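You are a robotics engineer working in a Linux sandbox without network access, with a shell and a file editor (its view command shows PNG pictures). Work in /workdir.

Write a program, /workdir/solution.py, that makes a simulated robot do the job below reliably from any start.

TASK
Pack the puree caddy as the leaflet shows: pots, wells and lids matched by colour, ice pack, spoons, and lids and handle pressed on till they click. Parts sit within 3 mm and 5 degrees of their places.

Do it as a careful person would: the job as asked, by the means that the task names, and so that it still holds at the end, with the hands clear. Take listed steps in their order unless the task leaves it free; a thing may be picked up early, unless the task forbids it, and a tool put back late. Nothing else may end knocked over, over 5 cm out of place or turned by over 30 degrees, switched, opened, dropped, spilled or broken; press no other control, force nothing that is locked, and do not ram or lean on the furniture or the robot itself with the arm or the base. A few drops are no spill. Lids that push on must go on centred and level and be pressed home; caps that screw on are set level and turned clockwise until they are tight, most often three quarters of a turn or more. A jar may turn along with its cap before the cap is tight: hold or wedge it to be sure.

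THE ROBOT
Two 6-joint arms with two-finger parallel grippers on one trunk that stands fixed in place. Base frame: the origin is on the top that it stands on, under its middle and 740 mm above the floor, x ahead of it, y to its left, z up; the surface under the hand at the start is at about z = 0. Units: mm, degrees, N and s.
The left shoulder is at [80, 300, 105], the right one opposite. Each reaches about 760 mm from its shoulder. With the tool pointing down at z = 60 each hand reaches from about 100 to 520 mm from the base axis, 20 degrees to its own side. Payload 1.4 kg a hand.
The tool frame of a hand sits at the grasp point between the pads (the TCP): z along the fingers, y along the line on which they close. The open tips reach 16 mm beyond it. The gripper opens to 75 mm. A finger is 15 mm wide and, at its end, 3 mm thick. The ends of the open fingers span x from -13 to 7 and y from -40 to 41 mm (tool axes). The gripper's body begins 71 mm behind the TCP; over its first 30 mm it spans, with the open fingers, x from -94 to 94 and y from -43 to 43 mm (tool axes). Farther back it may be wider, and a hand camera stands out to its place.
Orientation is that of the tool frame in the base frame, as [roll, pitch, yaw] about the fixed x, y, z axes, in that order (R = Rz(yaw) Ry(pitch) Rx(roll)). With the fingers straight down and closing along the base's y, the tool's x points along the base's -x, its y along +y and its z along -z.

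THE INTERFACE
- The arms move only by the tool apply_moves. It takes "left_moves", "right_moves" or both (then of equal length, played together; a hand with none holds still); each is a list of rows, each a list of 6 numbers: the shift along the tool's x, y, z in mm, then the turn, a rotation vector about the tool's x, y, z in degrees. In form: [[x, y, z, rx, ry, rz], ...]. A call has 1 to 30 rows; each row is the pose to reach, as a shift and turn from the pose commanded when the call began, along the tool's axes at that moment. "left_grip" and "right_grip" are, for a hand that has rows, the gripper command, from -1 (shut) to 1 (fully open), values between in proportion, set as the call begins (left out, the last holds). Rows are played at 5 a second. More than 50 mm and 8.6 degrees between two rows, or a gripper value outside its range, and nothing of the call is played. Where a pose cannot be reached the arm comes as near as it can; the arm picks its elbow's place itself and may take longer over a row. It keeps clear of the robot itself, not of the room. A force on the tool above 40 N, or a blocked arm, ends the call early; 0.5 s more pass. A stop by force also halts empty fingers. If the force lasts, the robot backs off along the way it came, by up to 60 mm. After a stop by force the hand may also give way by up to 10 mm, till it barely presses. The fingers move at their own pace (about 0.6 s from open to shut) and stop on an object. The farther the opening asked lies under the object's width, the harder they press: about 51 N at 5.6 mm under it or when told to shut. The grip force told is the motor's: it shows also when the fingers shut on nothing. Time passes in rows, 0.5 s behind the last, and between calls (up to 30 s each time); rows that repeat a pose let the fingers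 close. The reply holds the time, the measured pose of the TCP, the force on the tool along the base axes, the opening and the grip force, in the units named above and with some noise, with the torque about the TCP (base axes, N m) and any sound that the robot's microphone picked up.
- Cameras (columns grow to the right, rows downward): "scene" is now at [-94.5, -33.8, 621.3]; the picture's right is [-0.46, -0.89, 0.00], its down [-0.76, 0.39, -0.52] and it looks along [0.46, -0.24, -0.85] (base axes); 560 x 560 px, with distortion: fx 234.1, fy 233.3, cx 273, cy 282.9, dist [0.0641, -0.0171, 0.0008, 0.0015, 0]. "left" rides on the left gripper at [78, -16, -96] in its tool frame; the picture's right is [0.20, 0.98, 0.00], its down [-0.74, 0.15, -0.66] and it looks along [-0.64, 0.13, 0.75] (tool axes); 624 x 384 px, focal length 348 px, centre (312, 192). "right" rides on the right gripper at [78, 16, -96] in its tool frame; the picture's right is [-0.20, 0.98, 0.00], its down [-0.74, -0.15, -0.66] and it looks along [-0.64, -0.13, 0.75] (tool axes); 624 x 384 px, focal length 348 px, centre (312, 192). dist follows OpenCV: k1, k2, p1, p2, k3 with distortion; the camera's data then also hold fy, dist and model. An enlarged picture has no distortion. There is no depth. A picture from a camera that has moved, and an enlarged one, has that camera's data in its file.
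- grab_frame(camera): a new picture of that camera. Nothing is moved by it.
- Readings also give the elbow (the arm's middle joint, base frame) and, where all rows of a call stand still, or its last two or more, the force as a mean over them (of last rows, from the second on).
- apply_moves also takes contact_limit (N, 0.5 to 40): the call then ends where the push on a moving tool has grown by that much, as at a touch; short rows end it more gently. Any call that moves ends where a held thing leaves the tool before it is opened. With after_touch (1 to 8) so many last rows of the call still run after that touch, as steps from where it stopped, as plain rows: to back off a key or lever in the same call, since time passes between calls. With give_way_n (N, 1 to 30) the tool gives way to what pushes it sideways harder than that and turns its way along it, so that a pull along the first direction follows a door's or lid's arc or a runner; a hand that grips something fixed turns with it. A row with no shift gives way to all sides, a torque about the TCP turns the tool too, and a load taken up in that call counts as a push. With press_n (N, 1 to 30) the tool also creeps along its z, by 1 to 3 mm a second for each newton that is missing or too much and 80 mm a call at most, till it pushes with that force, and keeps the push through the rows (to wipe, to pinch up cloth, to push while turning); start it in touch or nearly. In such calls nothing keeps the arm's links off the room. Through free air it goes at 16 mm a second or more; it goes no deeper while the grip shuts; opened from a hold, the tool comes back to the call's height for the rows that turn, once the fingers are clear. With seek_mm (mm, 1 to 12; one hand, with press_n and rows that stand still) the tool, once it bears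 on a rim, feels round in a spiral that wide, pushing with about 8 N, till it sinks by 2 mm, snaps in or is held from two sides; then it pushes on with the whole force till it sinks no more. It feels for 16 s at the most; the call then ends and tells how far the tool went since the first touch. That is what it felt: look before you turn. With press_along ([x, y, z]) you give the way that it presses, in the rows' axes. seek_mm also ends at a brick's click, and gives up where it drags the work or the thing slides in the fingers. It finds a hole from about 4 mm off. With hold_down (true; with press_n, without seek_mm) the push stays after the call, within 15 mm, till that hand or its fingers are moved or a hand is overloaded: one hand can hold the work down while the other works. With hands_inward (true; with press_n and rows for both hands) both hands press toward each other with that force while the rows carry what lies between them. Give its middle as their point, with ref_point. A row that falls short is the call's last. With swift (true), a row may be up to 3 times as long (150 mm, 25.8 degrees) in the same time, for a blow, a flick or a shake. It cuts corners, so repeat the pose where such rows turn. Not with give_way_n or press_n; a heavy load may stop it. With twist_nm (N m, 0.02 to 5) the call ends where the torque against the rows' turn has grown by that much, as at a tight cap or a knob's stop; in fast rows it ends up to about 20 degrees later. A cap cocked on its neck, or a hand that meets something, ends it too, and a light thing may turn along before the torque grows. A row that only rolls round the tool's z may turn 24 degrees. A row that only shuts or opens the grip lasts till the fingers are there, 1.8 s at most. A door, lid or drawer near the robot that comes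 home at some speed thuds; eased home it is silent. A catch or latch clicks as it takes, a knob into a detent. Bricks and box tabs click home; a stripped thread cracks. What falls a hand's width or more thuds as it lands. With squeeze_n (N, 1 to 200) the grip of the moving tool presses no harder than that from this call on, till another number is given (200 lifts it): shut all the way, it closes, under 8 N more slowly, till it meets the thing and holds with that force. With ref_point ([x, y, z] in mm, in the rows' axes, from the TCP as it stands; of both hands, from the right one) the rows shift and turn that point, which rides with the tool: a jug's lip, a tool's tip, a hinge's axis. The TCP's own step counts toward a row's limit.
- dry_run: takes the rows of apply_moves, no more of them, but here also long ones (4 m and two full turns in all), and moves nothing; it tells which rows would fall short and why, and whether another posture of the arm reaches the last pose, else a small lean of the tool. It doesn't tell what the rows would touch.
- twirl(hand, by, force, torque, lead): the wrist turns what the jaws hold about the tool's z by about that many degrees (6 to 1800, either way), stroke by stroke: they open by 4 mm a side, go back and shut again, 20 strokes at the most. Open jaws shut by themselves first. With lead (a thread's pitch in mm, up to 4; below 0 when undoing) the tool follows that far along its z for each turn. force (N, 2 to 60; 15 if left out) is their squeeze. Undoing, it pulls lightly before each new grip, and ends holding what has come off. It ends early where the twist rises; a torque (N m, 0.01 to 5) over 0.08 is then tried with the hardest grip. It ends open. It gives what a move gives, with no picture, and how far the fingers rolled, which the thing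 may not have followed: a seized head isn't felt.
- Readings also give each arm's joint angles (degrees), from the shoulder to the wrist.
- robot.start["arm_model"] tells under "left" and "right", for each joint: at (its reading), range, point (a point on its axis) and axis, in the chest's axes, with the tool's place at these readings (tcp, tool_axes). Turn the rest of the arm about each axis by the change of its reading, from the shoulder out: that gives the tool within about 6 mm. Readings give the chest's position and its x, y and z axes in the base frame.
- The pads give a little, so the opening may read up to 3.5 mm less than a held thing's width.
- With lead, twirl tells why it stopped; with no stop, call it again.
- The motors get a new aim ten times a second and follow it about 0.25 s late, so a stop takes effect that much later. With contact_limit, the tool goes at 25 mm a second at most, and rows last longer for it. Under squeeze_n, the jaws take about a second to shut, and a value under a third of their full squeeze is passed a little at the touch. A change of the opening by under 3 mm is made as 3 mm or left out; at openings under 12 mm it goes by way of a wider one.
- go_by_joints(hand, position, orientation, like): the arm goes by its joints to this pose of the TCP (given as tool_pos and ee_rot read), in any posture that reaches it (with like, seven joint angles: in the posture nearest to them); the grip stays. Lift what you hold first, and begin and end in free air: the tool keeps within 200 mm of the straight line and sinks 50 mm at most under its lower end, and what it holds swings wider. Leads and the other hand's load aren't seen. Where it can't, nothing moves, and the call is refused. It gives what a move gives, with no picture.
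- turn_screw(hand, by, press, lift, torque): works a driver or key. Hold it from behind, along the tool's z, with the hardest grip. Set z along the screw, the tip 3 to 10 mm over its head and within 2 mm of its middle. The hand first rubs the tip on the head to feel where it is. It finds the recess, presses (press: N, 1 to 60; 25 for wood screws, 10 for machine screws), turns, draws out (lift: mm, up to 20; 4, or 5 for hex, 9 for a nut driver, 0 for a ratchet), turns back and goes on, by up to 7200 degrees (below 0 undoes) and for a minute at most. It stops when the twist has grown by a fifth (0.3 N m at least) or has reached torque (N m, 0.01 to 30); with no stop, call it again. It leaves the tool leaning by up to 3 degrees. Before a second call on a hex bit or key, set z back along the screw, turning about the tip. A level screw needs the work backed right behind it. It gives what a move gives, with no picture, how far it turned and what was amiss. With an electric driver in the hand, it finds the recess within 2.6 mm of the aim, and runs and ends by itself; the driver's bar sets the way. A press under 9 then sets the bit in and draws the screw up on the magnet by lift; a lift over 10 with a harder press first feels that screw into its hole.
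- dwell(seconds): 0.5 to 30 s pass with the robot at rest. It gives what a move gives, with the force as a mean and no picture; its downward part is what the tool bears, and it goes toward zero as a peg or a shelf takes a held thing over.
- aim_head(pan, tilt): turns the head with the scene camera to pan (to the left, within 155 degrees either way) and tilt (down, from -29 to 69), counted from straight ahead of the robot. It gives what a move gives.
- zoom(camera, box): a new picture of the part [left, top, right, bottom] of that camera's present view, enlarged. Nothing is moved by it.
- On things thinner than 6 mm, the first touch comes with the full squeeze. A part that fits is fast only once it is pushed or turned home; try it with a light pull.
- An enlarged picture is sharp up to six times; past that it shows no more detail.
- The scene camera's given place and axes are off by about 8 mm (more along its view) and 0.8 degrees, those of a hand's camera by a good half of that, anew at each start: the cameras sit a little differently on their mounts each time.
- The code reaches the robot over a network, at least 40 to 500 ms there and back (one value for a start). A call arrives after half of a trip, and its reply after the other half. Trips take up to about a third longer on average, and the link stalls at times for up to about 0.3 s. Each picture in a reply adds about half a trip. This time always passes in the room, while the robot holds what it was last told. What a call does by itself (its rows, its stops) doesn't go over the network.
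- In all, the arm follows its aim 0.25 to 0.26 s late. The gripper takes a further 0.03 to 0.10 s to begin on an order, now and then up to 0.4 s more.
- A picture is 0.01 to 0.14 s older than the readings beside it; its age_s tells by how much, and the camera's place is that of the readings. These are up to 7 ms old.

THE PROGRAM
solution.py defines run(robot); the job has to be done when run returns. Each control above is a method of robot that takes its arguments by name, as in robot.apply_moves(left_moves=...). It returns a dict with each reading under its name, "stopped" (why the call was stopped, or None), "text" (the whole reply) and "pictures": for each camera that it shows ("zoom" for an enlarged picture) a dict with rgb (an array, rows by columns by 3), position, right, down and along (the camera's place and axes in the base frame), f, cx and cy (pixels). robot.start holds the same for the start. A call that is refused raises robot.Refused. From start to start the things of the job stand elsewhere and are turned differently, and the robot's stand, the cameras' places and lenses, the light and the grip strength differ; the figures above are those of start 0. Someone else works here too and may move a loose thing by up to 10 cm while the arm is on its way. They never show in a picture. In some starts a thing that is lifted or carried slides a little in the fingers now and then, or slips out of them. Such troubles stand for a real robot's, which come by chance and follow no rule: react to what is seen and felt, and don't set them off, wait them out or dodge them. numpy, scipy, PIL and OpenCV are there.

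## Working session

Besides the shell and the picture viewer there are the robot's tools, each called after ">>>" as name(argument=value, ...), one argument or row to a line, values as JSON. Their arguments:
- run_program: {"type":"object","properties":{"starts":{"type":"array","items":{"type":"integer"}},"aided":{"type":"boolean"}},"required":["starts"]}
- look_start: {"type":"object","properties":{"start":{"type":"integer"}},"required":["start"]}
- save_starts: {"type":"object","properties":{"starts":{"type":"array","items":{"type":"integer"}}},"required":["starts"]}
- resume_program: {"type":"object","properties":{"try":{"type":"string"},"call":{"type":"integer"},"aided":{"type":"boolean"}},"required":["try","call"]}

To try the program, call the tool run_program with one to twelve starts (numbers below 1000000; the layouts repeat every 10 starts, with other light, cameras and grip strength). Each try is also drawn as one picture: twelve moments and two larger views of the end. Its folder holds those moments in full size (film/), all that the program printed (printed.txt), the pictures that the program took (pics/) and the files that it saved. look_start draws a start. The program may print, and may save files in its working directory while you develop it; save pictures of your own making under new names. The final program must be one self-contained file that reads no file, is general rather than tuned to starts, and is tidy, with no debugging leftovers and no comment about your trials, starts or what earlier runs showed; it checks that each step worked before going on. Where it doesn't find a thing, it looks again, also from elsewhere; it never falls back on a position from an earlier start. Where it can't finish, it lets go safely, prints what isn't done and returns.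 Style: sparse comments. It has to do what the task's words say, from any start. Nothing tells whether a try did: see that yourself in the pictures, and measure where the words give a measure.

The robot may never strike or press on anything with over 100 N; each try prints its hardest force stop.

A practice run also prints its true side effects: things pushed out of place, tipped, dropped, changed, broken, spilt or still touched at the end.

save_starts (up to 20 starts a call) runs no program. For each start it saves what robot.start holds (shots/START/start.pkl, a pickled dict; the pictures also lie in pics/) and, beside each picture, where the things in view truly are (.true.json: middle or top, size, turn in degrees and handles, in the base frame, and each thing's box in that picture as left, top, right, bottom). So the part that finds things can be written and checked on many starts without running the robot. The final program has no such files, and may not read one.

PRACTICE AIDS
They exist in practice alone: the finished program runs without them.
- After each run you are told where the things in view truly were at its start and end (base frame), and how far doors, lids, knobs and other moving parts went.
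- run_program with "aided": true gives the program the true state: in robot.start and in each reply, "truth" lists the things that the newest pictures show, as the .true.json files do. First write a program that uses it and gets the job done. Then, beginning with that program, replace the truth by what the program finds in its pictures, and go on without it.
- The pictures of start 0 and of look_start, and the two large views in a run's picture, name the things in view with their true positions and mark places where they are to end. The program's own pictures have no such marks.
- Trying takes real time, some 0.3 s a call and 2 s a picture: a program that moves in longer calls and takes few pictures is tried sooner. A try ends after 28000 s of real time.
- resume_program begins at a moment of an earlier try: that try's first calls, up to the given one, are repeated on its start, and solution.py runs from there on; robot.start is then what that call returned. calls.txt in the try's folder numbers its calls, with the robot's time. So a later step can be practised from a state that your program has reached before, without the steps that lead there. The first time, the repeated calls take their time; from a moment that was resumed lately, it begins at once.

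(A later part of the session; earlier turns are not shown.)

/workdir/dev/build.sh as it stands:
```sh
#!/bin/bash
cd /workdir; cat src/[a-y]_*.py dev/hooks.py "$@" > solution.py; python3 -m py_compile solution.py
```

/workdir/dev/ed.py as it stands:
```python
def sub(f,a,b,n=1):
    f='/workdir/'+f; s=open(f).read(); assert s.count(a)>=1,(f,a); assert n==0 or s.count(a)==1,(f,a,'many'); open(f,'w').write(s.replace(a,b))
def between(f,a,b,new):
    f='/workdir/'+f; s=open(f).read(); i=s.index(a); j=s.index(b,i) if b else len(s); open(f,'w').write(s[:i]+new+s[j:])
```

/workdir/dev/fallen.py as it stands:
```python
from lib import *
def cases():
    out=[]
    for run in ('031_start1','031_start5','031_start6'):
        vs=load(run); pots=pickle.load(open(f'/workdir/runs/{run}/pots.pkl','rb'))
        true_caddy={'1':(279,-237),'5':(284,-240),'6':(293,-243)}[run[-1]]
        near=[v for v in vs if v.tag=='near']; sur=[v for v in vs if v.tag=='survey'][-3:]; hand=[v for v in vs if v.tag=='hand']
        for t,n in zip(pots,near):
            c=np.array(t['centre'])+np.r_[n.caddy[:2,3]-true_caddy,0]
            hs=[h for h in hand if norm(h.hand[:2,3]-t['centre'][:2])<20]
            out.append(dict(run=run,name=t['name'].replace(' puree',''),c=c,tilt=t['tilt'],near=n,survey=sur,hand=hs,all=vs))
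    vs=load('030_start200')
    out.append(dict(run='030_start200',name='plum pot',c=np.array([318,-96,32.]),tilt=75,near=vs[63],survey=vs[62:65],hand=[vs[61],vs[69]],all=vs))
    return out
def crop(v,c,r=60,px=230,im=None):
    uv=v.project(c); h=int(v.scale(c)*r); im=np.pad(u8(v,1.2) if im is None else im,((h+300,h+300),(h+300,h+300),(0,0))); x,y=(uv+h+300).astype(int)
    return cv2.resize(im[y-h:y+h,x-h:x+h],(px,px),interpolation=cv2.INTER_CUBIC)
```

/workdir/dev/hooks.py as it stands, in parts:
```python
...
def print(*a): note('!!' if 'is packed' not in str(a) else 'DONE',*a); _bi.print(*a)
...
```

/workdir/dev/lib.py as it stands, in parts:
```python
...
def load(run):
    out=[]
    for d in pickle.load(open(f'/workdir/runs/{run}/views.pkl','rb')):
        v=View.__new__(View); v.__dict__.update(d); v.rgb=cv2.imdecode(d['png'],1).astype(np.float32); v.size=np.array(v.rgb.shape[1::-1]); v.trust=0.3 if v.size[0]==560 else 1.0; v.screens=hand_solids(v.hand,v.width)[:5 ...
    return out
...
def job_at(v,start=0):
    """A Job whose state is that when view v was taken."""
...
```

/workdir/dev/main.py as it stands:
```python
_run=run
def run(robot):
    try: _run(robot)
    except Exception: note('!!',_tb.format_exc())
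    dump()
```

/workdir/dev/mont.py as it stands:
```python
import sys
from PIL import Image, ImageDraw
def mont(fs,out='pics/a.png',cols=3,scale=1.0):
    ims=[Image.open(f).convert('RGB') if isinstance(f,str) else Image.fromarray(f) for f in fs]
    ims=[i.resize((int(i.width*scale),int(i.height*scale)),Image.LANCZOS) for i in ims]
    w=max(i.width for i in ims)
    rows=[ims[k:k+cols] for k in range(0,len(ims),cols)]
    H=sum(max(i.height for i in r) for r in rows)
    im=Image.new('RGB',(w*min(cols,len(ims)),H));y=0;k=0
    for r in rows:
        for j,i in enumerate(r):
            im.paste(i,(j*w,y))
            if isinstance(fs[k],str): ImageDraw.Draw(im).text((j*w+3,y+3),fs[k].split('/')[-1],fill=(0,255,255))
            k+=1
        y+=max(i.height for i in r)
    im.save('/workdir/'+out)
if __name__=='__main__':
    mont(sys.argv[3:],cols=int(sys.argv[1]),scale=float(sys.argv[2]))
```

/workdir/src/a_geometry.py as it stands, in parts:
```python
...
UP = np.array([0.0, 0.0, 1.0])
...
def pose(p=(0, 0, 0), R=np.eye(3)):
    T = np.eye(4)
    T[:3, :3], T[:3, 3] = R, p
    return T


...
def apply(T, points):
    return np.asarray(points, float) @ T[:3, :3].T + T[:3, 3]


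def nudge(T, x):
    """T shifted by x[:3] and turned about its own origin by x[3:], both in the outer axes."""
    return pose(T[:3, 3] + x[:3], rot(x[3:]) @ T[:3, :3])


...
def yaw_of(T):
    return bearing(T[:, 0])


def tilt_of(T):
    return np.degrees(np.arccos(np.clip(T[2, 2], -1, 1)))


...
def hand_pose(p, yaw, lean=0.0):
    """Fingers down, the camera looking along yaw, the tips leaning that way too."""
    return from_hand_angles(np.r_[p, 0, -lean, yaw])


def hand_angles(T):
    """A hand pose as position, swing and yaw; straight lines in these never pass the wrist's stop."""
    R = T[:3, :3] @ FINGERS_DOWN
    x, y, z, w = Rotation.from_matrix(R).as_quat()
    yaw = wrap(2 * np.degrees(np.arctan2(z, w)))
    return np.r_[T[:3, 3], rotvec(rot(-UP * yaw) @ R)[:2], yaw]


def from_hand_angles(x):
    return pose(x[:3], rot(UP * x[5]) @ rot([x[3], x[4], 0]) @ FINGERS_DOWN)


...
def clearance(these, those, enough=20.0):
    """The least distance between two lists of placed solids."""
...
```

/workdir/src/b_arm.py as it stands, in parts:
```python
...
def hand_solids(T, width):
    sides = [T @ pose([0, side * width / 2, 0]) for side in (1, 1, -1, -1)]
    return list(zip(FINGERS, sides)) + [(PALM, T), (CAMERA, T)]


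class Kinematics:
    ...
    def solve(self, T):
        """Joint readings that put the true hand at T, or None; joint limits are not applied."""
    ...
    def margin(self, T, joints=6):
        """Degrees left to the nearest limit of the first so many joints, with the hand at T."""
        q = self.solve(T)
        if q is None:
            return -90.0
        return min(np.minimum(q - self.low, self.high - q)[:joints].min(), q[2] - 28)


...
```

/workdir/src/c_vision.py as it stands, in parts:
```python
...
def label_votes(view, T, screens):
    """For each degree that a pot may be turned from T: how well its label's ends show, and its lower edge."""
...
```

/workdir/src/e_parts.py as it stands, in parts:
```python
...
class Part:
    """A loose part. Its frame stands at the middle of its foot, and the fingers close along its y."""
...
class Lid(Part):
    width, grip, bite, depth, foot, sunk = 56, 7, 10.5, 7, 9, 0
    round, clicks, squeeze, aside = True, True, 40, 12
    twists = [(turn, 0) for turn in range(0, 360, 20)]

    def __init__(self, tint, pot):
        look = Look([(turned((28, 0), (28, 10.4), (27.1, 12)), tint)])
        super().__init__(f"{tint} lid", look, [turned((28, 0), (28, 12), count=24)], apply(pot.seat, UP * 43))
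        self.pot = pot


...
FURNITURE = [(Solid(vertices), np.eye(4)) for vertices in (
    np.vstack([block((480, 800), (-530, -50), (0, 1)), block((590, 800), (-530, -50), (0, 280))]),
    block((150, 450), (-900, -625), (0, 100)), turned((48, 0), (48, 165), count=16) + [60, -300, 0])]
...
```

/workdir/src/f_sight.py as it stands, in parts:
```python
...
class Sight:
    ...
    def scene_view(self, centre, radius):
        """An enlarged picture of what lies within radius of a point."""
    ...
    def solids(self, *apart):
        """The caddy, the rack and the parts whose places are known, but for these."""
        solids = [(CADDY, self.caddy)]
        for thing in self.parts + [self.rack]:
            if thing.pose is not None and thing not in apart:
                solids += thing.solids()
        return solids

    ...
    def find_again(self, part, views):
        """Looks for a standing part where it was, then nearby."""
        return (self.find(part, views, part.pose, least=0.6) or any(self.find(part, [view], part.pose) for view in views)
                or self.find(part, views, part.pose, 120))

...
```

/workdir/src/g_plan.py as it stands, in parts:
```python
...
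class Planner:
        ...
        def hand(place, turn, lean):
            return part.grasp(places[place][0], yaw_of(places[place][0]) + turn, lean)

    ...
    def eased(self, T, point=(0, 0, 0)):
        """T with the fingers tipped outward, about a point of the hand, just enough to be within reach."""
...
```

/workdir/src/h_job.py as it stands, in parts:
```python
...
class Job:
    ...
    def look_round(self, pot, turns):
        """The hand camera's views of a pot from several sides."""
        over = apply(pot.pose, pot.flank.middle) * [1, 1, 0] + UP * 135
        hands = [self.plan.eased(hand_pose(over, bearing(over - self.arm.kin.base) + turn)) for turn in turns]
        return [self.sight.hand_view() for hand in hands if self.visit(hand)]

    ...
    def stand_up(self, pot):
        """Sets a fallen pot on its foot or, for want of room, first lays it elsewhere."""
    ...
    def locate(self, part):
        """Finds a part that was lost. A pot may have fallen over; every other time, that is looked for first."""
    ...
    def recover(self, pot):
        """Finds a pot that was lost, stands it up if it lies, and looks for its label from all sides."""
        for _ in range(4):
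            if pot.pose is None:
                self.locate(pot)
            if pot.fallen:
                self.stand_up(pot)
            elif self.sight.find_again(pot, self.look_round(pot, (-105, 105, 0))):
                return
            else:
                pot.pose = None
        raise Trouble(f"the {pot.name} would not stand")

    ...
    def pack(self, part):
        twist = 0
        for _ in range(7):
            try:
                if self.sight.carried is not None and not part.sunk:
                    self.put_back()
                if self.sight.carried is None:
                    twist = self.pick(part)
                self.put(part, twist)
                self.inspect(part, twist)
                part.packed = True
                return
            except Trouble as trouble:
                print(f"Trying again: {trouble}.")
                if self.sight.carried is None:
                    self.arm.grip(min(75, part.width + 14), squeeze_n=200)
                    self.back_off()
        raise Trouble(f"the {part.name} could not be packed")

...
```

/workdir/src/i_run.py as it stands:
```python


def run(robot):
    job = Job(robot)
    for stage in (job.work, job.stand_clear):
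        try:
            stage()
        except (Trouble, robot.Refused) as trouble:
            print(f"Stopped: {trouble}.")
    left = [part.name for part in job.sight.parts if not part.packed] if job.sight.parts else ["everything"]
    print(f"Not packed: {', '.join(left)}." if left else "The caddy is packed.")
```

```bash
cd /workdir/dev && cat > /tmp/e8.py <<'EOF'
from ed import *
sub('src/h_job.py','''        for _ in range(4):
            if pot.pose is None:
                self.locate(pot)
            if pot.fallen:
                self.stand_up(pot)
            elif self.sight.find_again(pot, self.look_round(pot, (-105, 105, 0))):
                return
''','''        sight, pot.sunk = self.sight, 0
        for _ in range(4):
            if pot.pose is None:
                self.locate(pot)
            if pot.fallen:
                self.stand_up(pot)
            elif sight.find_again(pot, self.look_round(pot, (-105, 105, 0)) + [sight.scene_view(pot.pose[:3, 3], 200)]):
                return
''')
sub('src/e_parts.py','''    round, clicks, squeeze, aside = True, True, 40, 12
''','''    round, clicks, squeeze, aside = True, True, 40, 12
    floors = (*Part.floors, 56)
''')
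sub('src/i_run.py','except (Trouble, robot.Refused) as trouble:','except Exception as trouble:  # whatever went wrong, the hand is still to be emptied')
sub('src/h_job.py','''            except Trouble as trouble:
                print(f"Trying again''','''            except (Trouble, self.robot.Refused) as trouble:
                print(f"Trying again''')
EOF
PYTHONPATH=. python3 /tmp/e8.py; ./build.sh dev/drop2.py
```

```text
(no output)
```

>>> run_program(
  starts=[2,3,7,9],
)

```text
start 2: the program ran to its end; ended at 621 s after 468 calls; force stops 0; side effects: none; picture: runs/036_start2/film.png
truly, at the start (base frame, mm): puree caddy middle [288.0, -231.0, 15.0], turned -93.0 degrees; carrot puree pot middle [324.0, 58.0, 39.0], turned -115.0 degrees; pea puree pot middle [239.0, -38.0, 39.0], turned -95.0 degrees; plum puree pot middle [324.0, -38.0, 39.0], turned -75.0 degrees; banana puree pot middle [239.0, 58.0, 39.0], turned -55.0 degrees; ice pack middle [424.0, 10.0, 35.0], turned -90.0 degrees; feeding spoon middle [399.0, -448.0, 71.0], turned -95.0 degrees; feeding spoon middle [392.0, -528.0, 71.0], turned -95.0 degrees; orange pot lid middle [237.0, -522.0, 15.0], turned -95.0 degrees; green pot lid middle [330.0, -434.0, 15.0], turned -95.0 degrees; purple pot lid middle [245.0, -427.0, 15.0], turned -95.0 degrees; yellow pot lid middle [321.0, -530.0, 15.0], turned -95.0 degrees; caddy handle middle [437.0, -492.0, 70.0], turned -95.0 degrees; right caddy parts board middle [326.0, -482.0, 17.0], turned -95.0 degrees; small laundry bin middle [305.0, -735.0, 38.0], turned -90.0 degrees; orange t-shirt middle [317.0, -742.0, 33.0], its own corners (two of the hem, then the upper outer ends) [[262.0, -773.0, 6.0],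 [273.0, -707.0, 6.0], [298.0, -658.0, 8.0], [345.0, -766.0, 5.0]], the middle of its top edge [317.0, -680.0, 31.0], 21% lying open
truly, at the end (base frame, mm): puree caddy middle [288.0, -231.0, 15.0], turned -93.0 degrees; carrot puree pot middle [339.0, -193.0, 31.0], turned -94.0 degrees; pea puree pot middle [335.0, -276.0, 31.0], turned 29.0 degrees; plum puree pot middle [240.0, -187.0, 31.0], turned -92.0 degrees; banana puree pot middle [235.0, -270.0, 31.0], turned -93.0 degrees; ice pack middle [424.0, 10.0, 35.0], turned -90.0 degrees; feeding spoon middle [399.0, -448.0, 71.0], turned -95.0 degrees; feeding spoon middle [392.0, -528.0, 71.0], turned -95.0 degrees; orange pot lid middle [237.0, -522.0, 15.0], turned -95.0 degrees; green pot lid middle [330.0, -434.0, 15.0], turned -95.0 degrees; purple pot lid middle [245.0, -427.0, 15.0], turned -95.0 degrees; yellow pot lid middle [321.0, -530.0, 15.0], turned -95.0 degrees; caddy handle middle [437.0, -492.0, 70.0], turned -95.0 degrees; right caddy parts board middle [326.0, -482.0, 17.0], turned -95.0 degrees; left caddy parts board middle [324.0, 10.0, 7.0], turned -90.0 degrees; puree caddy leaflet middle [582.0, -160.0, 133.0], turned -90.0 degrees
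Trying again: dropped for the test.
Trying again: dropped for the test.
Trying again: dropped for the test.
Trying again: dropped for the test.

start 3: the program ran to its end; ended at 981 s after 637 calls; force stops 0; side effects: none; picture: runs/036_start3/film.png
truly, at the start (base frame, mm): puree caddy middle [266.0, -226.0, 15.0], turned -88.0 degrees; carrot puree pot middle [330.0, 77.0, 39.0], turned -110.0 degrees; pea puree pot middle [253.0, -26.0, 39.0], turned -90.0 degrees; plum puree pot middle [338.0, -19.0, 39.0], turned -70.0 degrees; banana puree pot middle [245.0, 70.0, 39.0], turned -50.0 degrees; ice pack middle [434.0, 37.0, 35.0], turned -85.0 degrees; feeding spoon middle [375.0, -442.0, 71.0], turned -87.0 degrees; feeding spoon middle [379.0, -522.0, 71.0], turned -87.0 degrees; orange pot lid middle [225.0, -539.0, 15.0], turned -87.0 degrees; green pot lid middle [304.0, -438.0, 15.0], turned -87.0 degrees; purple pot lid middle [220.0, -443.0, 15.0], turned -87.0 degrees; yellow pot lid middle [310.0, -534.0, 15.0], turned -87.0 degrees; caddy handle middle [419.0, -480.0, 70.0], turned -87.0 degrees; right caddy parts board middle [307.0, -486.0, 17.0], turned -87.0 degrees; small laundry bin middle [305.0, -735.0, 38.0], turned -90.0 degrees; orange t-shirt middle [317.0, -742.0, 33.0], its own corners (two of the hem, then the upper outer ends) [[262.0, -773.0, 6.0], [273.0, -707.0, 6.0], [298.0, -658.0, 8.0], [345.0, -766.0, 5.0]], the middle of its top edge [317.0, -680.0, 31.0], 21% lying open
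truly, at the end (base frame, mm): puree caddy middle [266.0, -226.0, 15.0], turned -88.0 degrees; carrot puree pot middle [314.0, -183.0, 31.0], turned -88.0 degrees; pea puree pot middle [317.0, -267.0, 31.0], turned -88.0 degrees; plum puree pot middle [215.0, -184.0, 31.0], turned -89.0 degrees; banana puree pot middle [217.0, -268.0, 31.0], turned -89.0 degrees; ice pack middle [434.0, 37.0, 35.0], turned -85.0 degrees; feeding spoon middle [375.0, -442.0, 71.0], turned -87.0 degrees; feeding spoon middle [379.0, -522.0, 71.0], turned -87.0 degrees; orange pot lid middle [225.0, -539.0, 15.0], turned -87.0 degrees; green pot lid middle [304.0, -438.0, 15.0], turned -87.0 degrees; purple pot lid middle [220.0, -443.0, 15.0], turned -87.0 degrees; yellow pot lid middle [310.0, -534.0, 15.0], turned -87.0 degrees; caddy handle middle [419.0, -480.0, 70.0], turned -87.0 degrees; right caddy parts board middle [307.0, -486.0, 17.0], turned -87.0 degrees; left caddy parts board middle [334.0, 29.0, 7.0], turned -85.0 degrees; puree caddy leaflet middle [594.0, -184.0, 133.0], turned -93.0 degrees
Trying again: dropped for the test.
Trying again: dropped for the test.
Trying again: dropped for the test.
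Trying again: dropped for the test.

start 7: the program ran to its end; ended at 685 s after 421 calls; force stops 0; side effects: none; picture: runs/036_start7/film.png
truly, at the start (base frame, mm): puree caddy middle [290.0, -225.0, 15.0], turned -96.0 degrees; carrot puree pot middle [330.0, 66.0, 39.0], turned -116.0 degrees; pea puree pot middle [244.0, -29.0, 39.0], turned -96.0 degrees; plum puree pot middle [329.0, -30.0, 39.0], turned -76.0 degrees; banana puree pot middle [245.0, 67.0, 39.0], turned -56.0 degrees; ice pack middle [429.0, 16.0, 35.0], turned -91.0 degrees; feeding spoon middle [376.0, -431.0, 71.0], turned -89.0 degrees; feeding spoon middle [378.0, -511.0, 71.0], turned -89.0 degrees; orange pot lid middle [223.0, -522.0, 15.0], turned -89.0 degrees; green pot lid middle [306.0, -425.0, 15.0], turned -89.0 degrees; purple pot lid middle [221.0, -426.0, 15.0], turned -89.0 degrees; yellow pot lid middle [308.0, -521.0, 15.0], turned -89.0 degrees; caddy handle middle [419.0, -471.0, 70.0], turned -89.0 degrees; right caddy parts board middle [307.0, -473.0, 17.0], turned -89.0 degrees; small laundry bin middle [305.0, -735.0, 38.0], turned -90.0 degrees; orange t-shirt middle [317.0, -742.0, 33.0], its own corners (two of the hem, then the upper outer ends) [[262.0, -773.0, 6.0], [273.0, -707.0, 6.0], [298.0, -658.0, 8.0], [345.0, -766.0, 5.0]], the middle of its top edge [317.0, -680.0, 31.0], 21% lying open
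truly, at the end (base frame, mm): puree caddy middle [290.0, -226.0, 15.0], turned -96.0 degrees; carrot puree pot middle [343.0, -189.0, 31.0], turned -95.0 degrees; pea puree pot middle [336.0, -272.0, 31.0], turned -96.0 degrees; plum puree pot middle [246.0, -179.0, 31.0], turned -95.0 degrees; banana puree pot middle [236.0, -263.0, 31.0], turned -95.0 degrees; ice pack middle [429.0, 17.0, 35.0], turned -91.0 degrees; feeding spoon middle [376.0, -431.0, 71.0], turned -89.0 degrees; orange pot lid middle [223.0, -522.0, 15.0], turned -89.0 degrees; green pot lid middle [306.0, -425.0, 15.0], turned -89.0 degrees; purple pot lid middle [221.0, -426.0, 15.0], turned -89.0 degrees; yellow pot lid middle [308.0, -521.0, 15.0], turned -89.0 degrees; caddy handle middle [419.0, -471.0, 70.0], turned -89.0 degrees; right caddy parts board middle [307.0, -473.0, 17.0], turned -89.0 degrees; left caddy parts board middle [329.0, 18.0, 7.0], turned -91.0 degrees; puree caddy leaflet middle [610.0, -200.0, 133.0], turned -86.0 degrees
Trying again: dropped for the test.
Trying again: the carrot pot slipped out of the fingers.
Trying again: dropped for the test.
Trying again: dropped for the test.
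Trying again: dropped for the test.

start 9: the program ran to its end; ended at 860 s after 589 calls; force stops 0; side effects: none; picture: runs/036_start9/film.png
truly, at the start (base frame, mm): puree caddy middle [281.0, -231.0, 15.0], turned -87.0 degrees; carrot puree pot middle [332.0, 70.0, 39.0], turned -115.0 degrees; pea puree pot middle [247.0, -26.0, 39.0], turned -95.0 degrees; plum puree pot middle [332.0, -26.0, 39.0], turned -75.0 degrees; banana puree pot middle [247.0, 70.0, 39.0], turned -55.0 degrees; ice pack middle [432.0, 22.0, 35.0], turned -90.0 degrees; feeding spoon middle [382.0, -442.0, 71.0], turned -87.0 degrees; feeding spoon middle [386.0, -522.0, 71.0], turned -87.0 degrees; orange pot lid middle [232.0, -538.0, 15.0], turned -87.0 degrees; green pot lid middle [312.0, -438.0, 15.0], turned -87.0 degrees; purple pot lid middle [227.0, -442.0, 15.0], turned -87.0 degrees; yellow pot lid middle [317.0, -533.0, 15.0], turned -87.0 degrees; caddy handle middle [426.0, -479.0, 70.0], turned -87.0 degrees; right caddy parts board middle [314.0, -485.0, 17.0], turned -87.0 degrees; small laundry bin middle [305.0, -735.0, 38.0], turned -90.0 degrees; orange t-shirt middle [317.0, -742.0, 33.0], its own corners (two of the hem, then the upper outer ends) [[262.0, -773.0, 6.0], [273.0, -707.0, 6.0], [298.0, -658.0, 8.0], [345.0, -766.0, 5.0]], the middle of its top edge [317.0, -680.0, 31.0], 21% lying open
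truly, at the end (base frame, mm): puree caddy middle [281.0, -232.0, 15.0], turned -87.0 degrees; carrot puree pot middle [328.0, -188.0, 31.0], turned -88.0 degrees; pea puree pot middle [332.0, -270.0, 31.0], turned -88.0 degrees; plum puree pot middle [227.0, -193.0, 31.0], turned -88.0 degrees; banana puree pot middle [227.0, -274.0, 45.0], turned -111.0 degrees; ice pack middle [432.0, 22.0, 35.0], turned -90.0 degrees; feeding spoon middle [382.0, -442.0, 71.0], turned -87.0 degrees; feeding spoon middle [386.0, -522.0, 71.0], turned -87.0 degrees; orange pot lid middle [232.0, -538.0, 15.0], turned -87.0 degrees; green pot lid middle [312.0, -438.0, 15.0], turned -87.0 degrees; purple pot lid middle [227.0, -442.0, 15.0], turned -87.0 degrees; yellow pot lid middle [317.0, -533.0, 15.0], turned -87.0 degrees; caddy handle middle [426.0, -479.0, 70.0], turned -87.0 degrees; right caddy parts board middle [314.0, -485.0, 17.0], turned -87.0 degrees; left caddy parts board middle [332.0, 22.0, 7.0], turned -90.0 degrees; puree caddy leaflet middle [601.0, -250.0, 133.0], turned -95.0 degrees
Trying again: dropped for the test.
Trying again: dropped for the test.
Trying again: dropped for the test.
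Trying again: dropped for the test.
Trying again: the banana pot was not found.
Trying again: the banana pot was not found.
Trying again: the banana pot was not found.
Trying again: the banana pot was not found.
Trying again: the banana pot was not found.
Trying again: the banana pot was not found.
```

```bash
cd /workdir; for s in 2 3 7 9; do echo "## $s"; grep -v "measure_held\|caddy_views\|survey\|  lower\|  inspect\| spot\|for the test\| == " runs/036_start$s/notes.txt | cut -c1-140 | head -30; done
```

```text
## 2
  53 cal [279.1,-234.3,30.] -93.43 16 [1.8,-14.2]
  92 !! DROP [326.6,-159.1,107.8,0.8,-48.7,87.4]
 146 !! fallen 4 [328.3,-141.9,64.,48.3,-91.]
 146 !! righting [328.1,-156.7,81.6,0.,45.,-91.] [318.5,54.3,13.3] 0.00 [315.2,54.3,59.1,-0.,-3.3,0.]
 294 !! DROP [245.2,-82.5,106.8,0.7,38.9,142.]
 343 !! fallen 4 [275.5,-95.7,36.8,12.8,-90.8]
 446 !! DROP [292.8,-78.2,107.9,-0.1,-38.9,-6.2]
 549 !! DROP [231.7,-153.2,108.8,-0.6,-24.6,89.5]
 620 DONE
## 3
  64 cal [265.8,-228.3,30.] -88.68 16 [-9.,-22.5]
 104 !! DROP [327.1,13.9,107.4,0.2,-23.8,73.4]
 204 !! moved pea pot [22.1,20.2,-0.9,-1.]
 232 !! DROP [283.2,-47.5,109.5,0.3,-0.1,-39.7]
 337 !! DROP [269.2,-113.2,107.6,-0.3,-48.3,26.2]
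 398 !! fallen 4 [264.1,-90.,34.7,87.,-178.4]
 398 !! righting [263.2,-90.1,54.8,3.,0.,91.6] [346.6,68.8,37.2] 90.00 [334.1,47.2,57.2,-0.,-0.,150.]
 465 !! fallen 4 [332.,50.2,37.2,91.9,-119.5]
 465 !! righting [320.3,29.6,38.,0.,-45.,60.5] [285.1,-48.1,12.4] 0.00 [283.6,-47.5,59.,-0.,46.9,160.]
 649 !! SHORT move [" row 20 (row 20: the arm would meet the robot's body; short by 15.0 mm and 0.0 degrees)"] [216.8,-215.9,123.9,1.1,-48.6
 649 !! DROP [216.8,-215.9,123.9,1.1,-48.6,56.5]
 720 !! fallen 4 [219.8,-279.,47.5,127.4,111.4]
 720 !! righting [220.6,-281.2,56.2,-0.,-25.,-68.6] [308.1,-48.1,37.4] 90.00 [292.2,-48.1,42.9,0.,12.4,0.]
 828 !! fallen 4 [284.1,-45.2,37.9,89.4,179.9]
 828 !! righting [260.4,-45.2,39.5,-0.,-45.,-0.1] [247.3,66.6,12.3] 0.00 [248.,65.4,59.,0.,44.4,-60.]
 885 !! SHORT steer [] [247.6,67.1,59.,0.4,45.8,-59.8]
 979 DONE
## 7
  66 cal [301.1,-226.6,30.] -96.26 16 [-4.6,-9.6]
 111 !! DROP [347.4,-72.4,108.4,-0.5,-38.9,-22.6]
 172 !! fallen 4 [382.6,-93.7,35.2,33.8,-89.1]
 172 !! righting [382.9,-109.3,51.6,-0.,-45.,90.9] [345.7,63.1,13.3] 0.00 [341.8,63.1,58.7,0.,-11.2,0.]
 195 !! STOP stopped in row 2 (right hand): the held thing left the tool; the commanded pose is now the measured one [384.7,-109.4,84.2] [-0
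 197 !! Trying again: the carrot pot slipped out of the fingers.
 227 !! fallen 4 [381.8,-97.2,41.9,32.,-74.1]
 227 !! righting [384.5,-106.7,63.,0.,35.,-74.1] [310.7,-139.2,30.] 0.00 [307.9,-139.2,76.2,0.,3.,0.]
 278 !! lower False [-3.8,-2.8,5.3,-0.5,0.7,0.1] [3.6,1.8,21.1]
 376 !! DROP [334.9,-245.1,109.1,-0.1,-0.1,20.7]
 488 !! DROP [287.9,-119.9,109.6,-0.,-0.1,86.5]
 602 !! DROP [254.2,-36.4,107.5,-0.4,-24.5,-28.3]
 683 DONE
## 9
  63 cal [272.4,-229.9,30.] -87.80 16 [-12.4,7.3]
 106 !! DROP [320.3,-171.9,109.6,0.6,-24.3,85.1]
 144 !! moved ice pack [2.8,-2.4,0.8,-3.8]
 217 !! DROP [263.4,-88.,110.1,-0.,-24.3,133.5]
 278 !! fallen 4 [243.8,-87.,31.3,36.4,-91.5]
 278 !! righting [243.4,-103.2,47.7,0.,-40.,88.5] [326.5,70.1,12.1] 0.00 [329.7,68.9,57.9,-0.,-3.6,160.]
 440 !! DROP [247.6,-143.9,110.,0.2,-49.2,-1.4]
 500 !! fallen 4 [245.,-160.9,54.7,90.6,-164.5]
 500 !! body [222.1,-167.2,55.4,-0.,-50.,15.5]
 500 !! body [222.2,-167.2,55.9,0.,-45.,15.5]
 500 !! righting [222.5,-167.1,56.9,0.,-35.,15.5] [266.5,-140.1,33.5] 8.00 [269.6,-142.7,79.7,0.,47.6,140.]
 663 !! DROP [221.,-270.6,108.2,-1.,-48.9,-36.8]
 670 !! SHORT move [' row 6 (row 6: joint 4 at its end (1 is at the shoulder); short by 5.0 mm and 5.0 degrees)'] [199.5,-253.3,128.5,15.3,-
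 676 !! no visit [320.,-240.,170.,0.1,-0.6,0.]
 676 !! no visit [290.,-410.,160.,0.,0.,20.]
 676 !! no visit [300.,-50.,140.,0.,0.,20.]
 676 !! no visit [240.,-500.,150.,0.,0.,-20.]
 676 !! no visit [320.,50.,150.,3.7,-15.6,40.]
 676 !! no visit [240.,-500.,150.,0.,0.,-20.]
 676 !! no visit [41.6,-267.2,135.,34.6,-20.,59.2]
 676 !! no visit [41.6,-267.2,135.,0.,-40.,119.2]
 676 !! no visit [41.6,-267.2,135.,-34.6,-20.,179.2]
 676 !! fallen 1 None
 676 !! no visit [300.,-50.,140.,0.,0.,20.]
 676 !! no visit [45.4,-268.1,135.,34.6,-20.,54.6]
 676 !! no visit [45.4,-268.1,135.,0.,-40.,114.6]
 676 !! no visit [45.4,-268.1,135.,-34.6,-20.,174.6]
 676 !! fallen 1 None
 676 !! no visit [320.,50.,150.,3.7,-15.6,40.]
 676 !! no visit [41.1,-262.7,135.,34.6,-20.,56.8]
```

```bash
cd /workdir/dev && grep -n "SHORT" ../runs/036_start9/notes.txt | cut -c1-260 | head -5; cat > t2.py <<'EOF'
from lib import *
vs=load('036_start9'); v=[v for v in vs if v.t>672][0]; j=job_at(v,9); j.arm.reset_command=lambda:0
print(hand_angles(v.hand),v.q,j.arm.kin.solve(v.hand),j.arm.kin.margin(v.hand),j.arm.kin.margin(v.hand,4),v.width)
around=j.sight.solids()+FURNITURE
print(clearance(hand_solids(v.hand,v.width),around))
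tg=hand_pose((320,-240,170),0)
for x in np.linspace(hand_angles(v.hand),hand_angles(tg),10):
    T=j.plan.eased(from_hand_angles(x)); print(hand_angles(T).round(),clearance(hand_solids(T,v.width),around),j.arm.kin.margin(T),j.arm.kin.solve(T))
EOF
python3 t2.py
```

```text
66: 670 !! SHORT move [' row 6 (row 6: joint 4 at its end (1 is at the shoulder); short by 5.0 mm and 5.0 degrees)'] [199.5,-253.3,128.5,15.3,-53.1,-43.7]
98: 703 !! SHORT move [' row 1 (row 1: joint 4 at its end (1 is at the shoulder); short by 7.0 mm and 0.0 degrees)'] [199.2,-253.3,129.1,15.5,-53.1,-43.8]
124: 733 !! SHORT move [' row 1 (row 1: joint 4 at its end (1 is at the shoulder); short by 7.0 mm and 0.0 degrees)'] [199.3,-253.4,129.6,15.6,-53.1,-44.]
152: 766 !! SHORT move [' row 1 (row 1: joint 4 at its end (1 is at the shoulder); short by 7.0 mm and 0.0 degrees)'] [199.3,-253.2,129.5,15.6,-53.1,-44.]
178: 797 !! SHORT move [' row 1 (row 1: joint 4 at its end (1 is at the shoulder); short by 7.0 mm and 0.0 degrees)'] [199.5,-252.6,129.9,15.5,-53.1,-44.]
[ 199.67 -253.86  128.93   15.63  -53.1   -44.04] [ 67.2 -38.9 137.   87.3 144.  109.3] [ 67.31 -38.72 137.09  87.45 143.86 109.63] 0.5467936047478901 0.5467936047478901 74.9
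9.618846008359414
[ 200. -254.  129.   60.  -62.  -62.] 0.0 -94.3316456447026 [109.36 -10.79 160.18 112.45 141.63 212.33]
[ 213. -252.  133.   14.  -47.  -39.] 20.0 17.28159869787062 [ 51.   -45.95 136.08  70.72 135.45  77.37]
[ 226. -251.  138.   12.  -41.  -34.] 20.0 26.368725741791863 [ 36.04 -45.77 133.97  61.63 122.34  56.42]
[ 240. -249.  143.   10.  -35.  -29.] 20.0 29.355249827063382 [ 25.03 -40.75 130.07  58.64 110.58  43.22]
[ 253. -248.  147.    9.  -29.  -24.] 20.0 28.857326997855232 [ 17.95 -33.44 124.74  59.14 101.86  33.89]
[ 267. -246.  152.    7.  -24.  -20.] 20.0 26.151863668634086 [ 13.77 -25.16 118.27  61.85  95.88  26.56]
[ 280. -245.  156.    5.  -18.  -15.] 20.0 21.85061104543496 [ 11.55 -16.52 110.83  66.15  92.02  20.36]
[ 293. -243.  161.    3.  -12.  -10.] 20.0 16.30983970702877 [ 10.62  -7.76 102.51  71.69  89.78  14.92]
[ 307. -242.  165.    2.   -6.   -5.] 20.0 9.765576214903177 [10.57  1.05 93.34 78.23 88.85 10.05]
[ 320. -240.  170.    0.   -1.    0.] 20.0 3.003354090083434 [11.1   9.34 83.84 85.   88.94  5.65]
```

```bash
cd /workdir/dev && python3 - <<'EOF'
from ed import *
between('src/g_plan.py','        eased, angle = T, 0\n','    def travel','''        eased, angle, margin = T, 0, self.kin.margin(T, 4)
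        while angle < limit and margin < 2.5:
            angle = min(angle + min(3 - margin, 8), limit)
            further = nudge(T @ pose(point), np.r_[0, 0, 0, angle * axis / norm(axis)]) @ inv(pose(point))
            before, margin = margin, self.kin.margin(further, 4)
            if margin < before:
                break
            eased = further
        return eased

''')
EOF
awk '$1>=340 && $1<=425' ../runs/036_start2/notes.txt | cut -c1-150; cat > t2.py <<'EOF'
from fallen import *
vs=load('036_start2'); sel=[v for v in vs if 343<v.t<425 and v.tag in('<listcomp>','look_round','recover','check_round','caddy_views','track_caddy') and v.part=='pea pot']
ims=[]
for v in sel:
    j=job_at(v,2); p=j.P['pea pot']; T=p.pose if not v.carried else v.hand@v.held
    vo=label_votes(v,T,j.sight.solids(p)); b=(vo[1]+10*vo[0]).argmax()
    print(v.tag,v.t,b,vo[:,b],round(yaw_of(T)),round(tilt_of(T)))
    ims.append(crop(v,apply(T,UP*25),50,200))
while len(ims)%6: ims.append(ims[0]*0)
cv2.imwrite('/tmp/a.png',np.vstack([np.hstack(ims[i:i+6]) for i in range(0,len(ims),6)])[...,::-1])
EOF
python3 t2.py
```

```text
 343 !! fallen 4 [275.5,-95.7,36.8,12.8,-90.8]
 365 == pea pot [276.5,-92.2,13.9] -90.76 yaw 59 lean 0 twist 0
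 390 !!measure_held [-2.1,-1.1,1.4,-0.4,-2.3,0.]
 397   caddy_views [-0.,-0.,0.,0.1,0.7,-0.3,0.,-0.1,0.1]
 397   measure_held [-0.3,0.1,-0.7,-0.1,0.7,0.]
 413   lower True [-0.6,-0.5,-0.8,-0.2,-0.1,0.1] [3.3,2.5,3.9]
 418   caddy_views [-0.,-0.,-0.,0.3,-0.2,-0.7,-0.1,-0.1,-0.]
 418   inspect [-0.6,-0.2,-0.6,-0.2,0.7,0.1] 0.92 192.00
 420 == plum pot [317.1,-40.2,13.2] -75.42 yaw 44 lean 0 twist 0
look_round 343.3 352 [0.  0.3] 2 14
look_round 351.8 170 [0. 0.] -91 13
look_round 360.5 107 [ 0.18 -1.01] -91 13
look_round 365.4 76 [0.33 0.33] -91 13
recover 365.4 95 [0. 0.] -91 13
check_round 368.7 75 [0.25 0.39] -91 13
check_round 368.7 92 [0.   0.01] -91 13
caddy_views 397.1 124 [ 0.13 -0.1 ] -94 0
track_caddy 397.1 95 [0. 0.] -94 0
caddy_views 418.2 0 [0. 0.] -93 0
track_caddy 418.2 0 [0. 0.] -93 0
```

View /tmp/a.png

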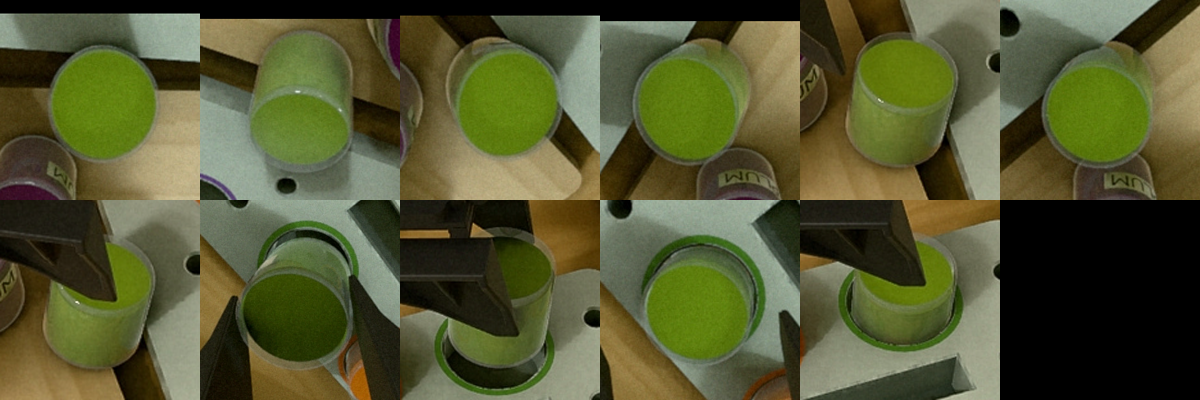

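```bash
cd /workdir && dev/build.sh dev/main.py && echo built
```

```text
built
```

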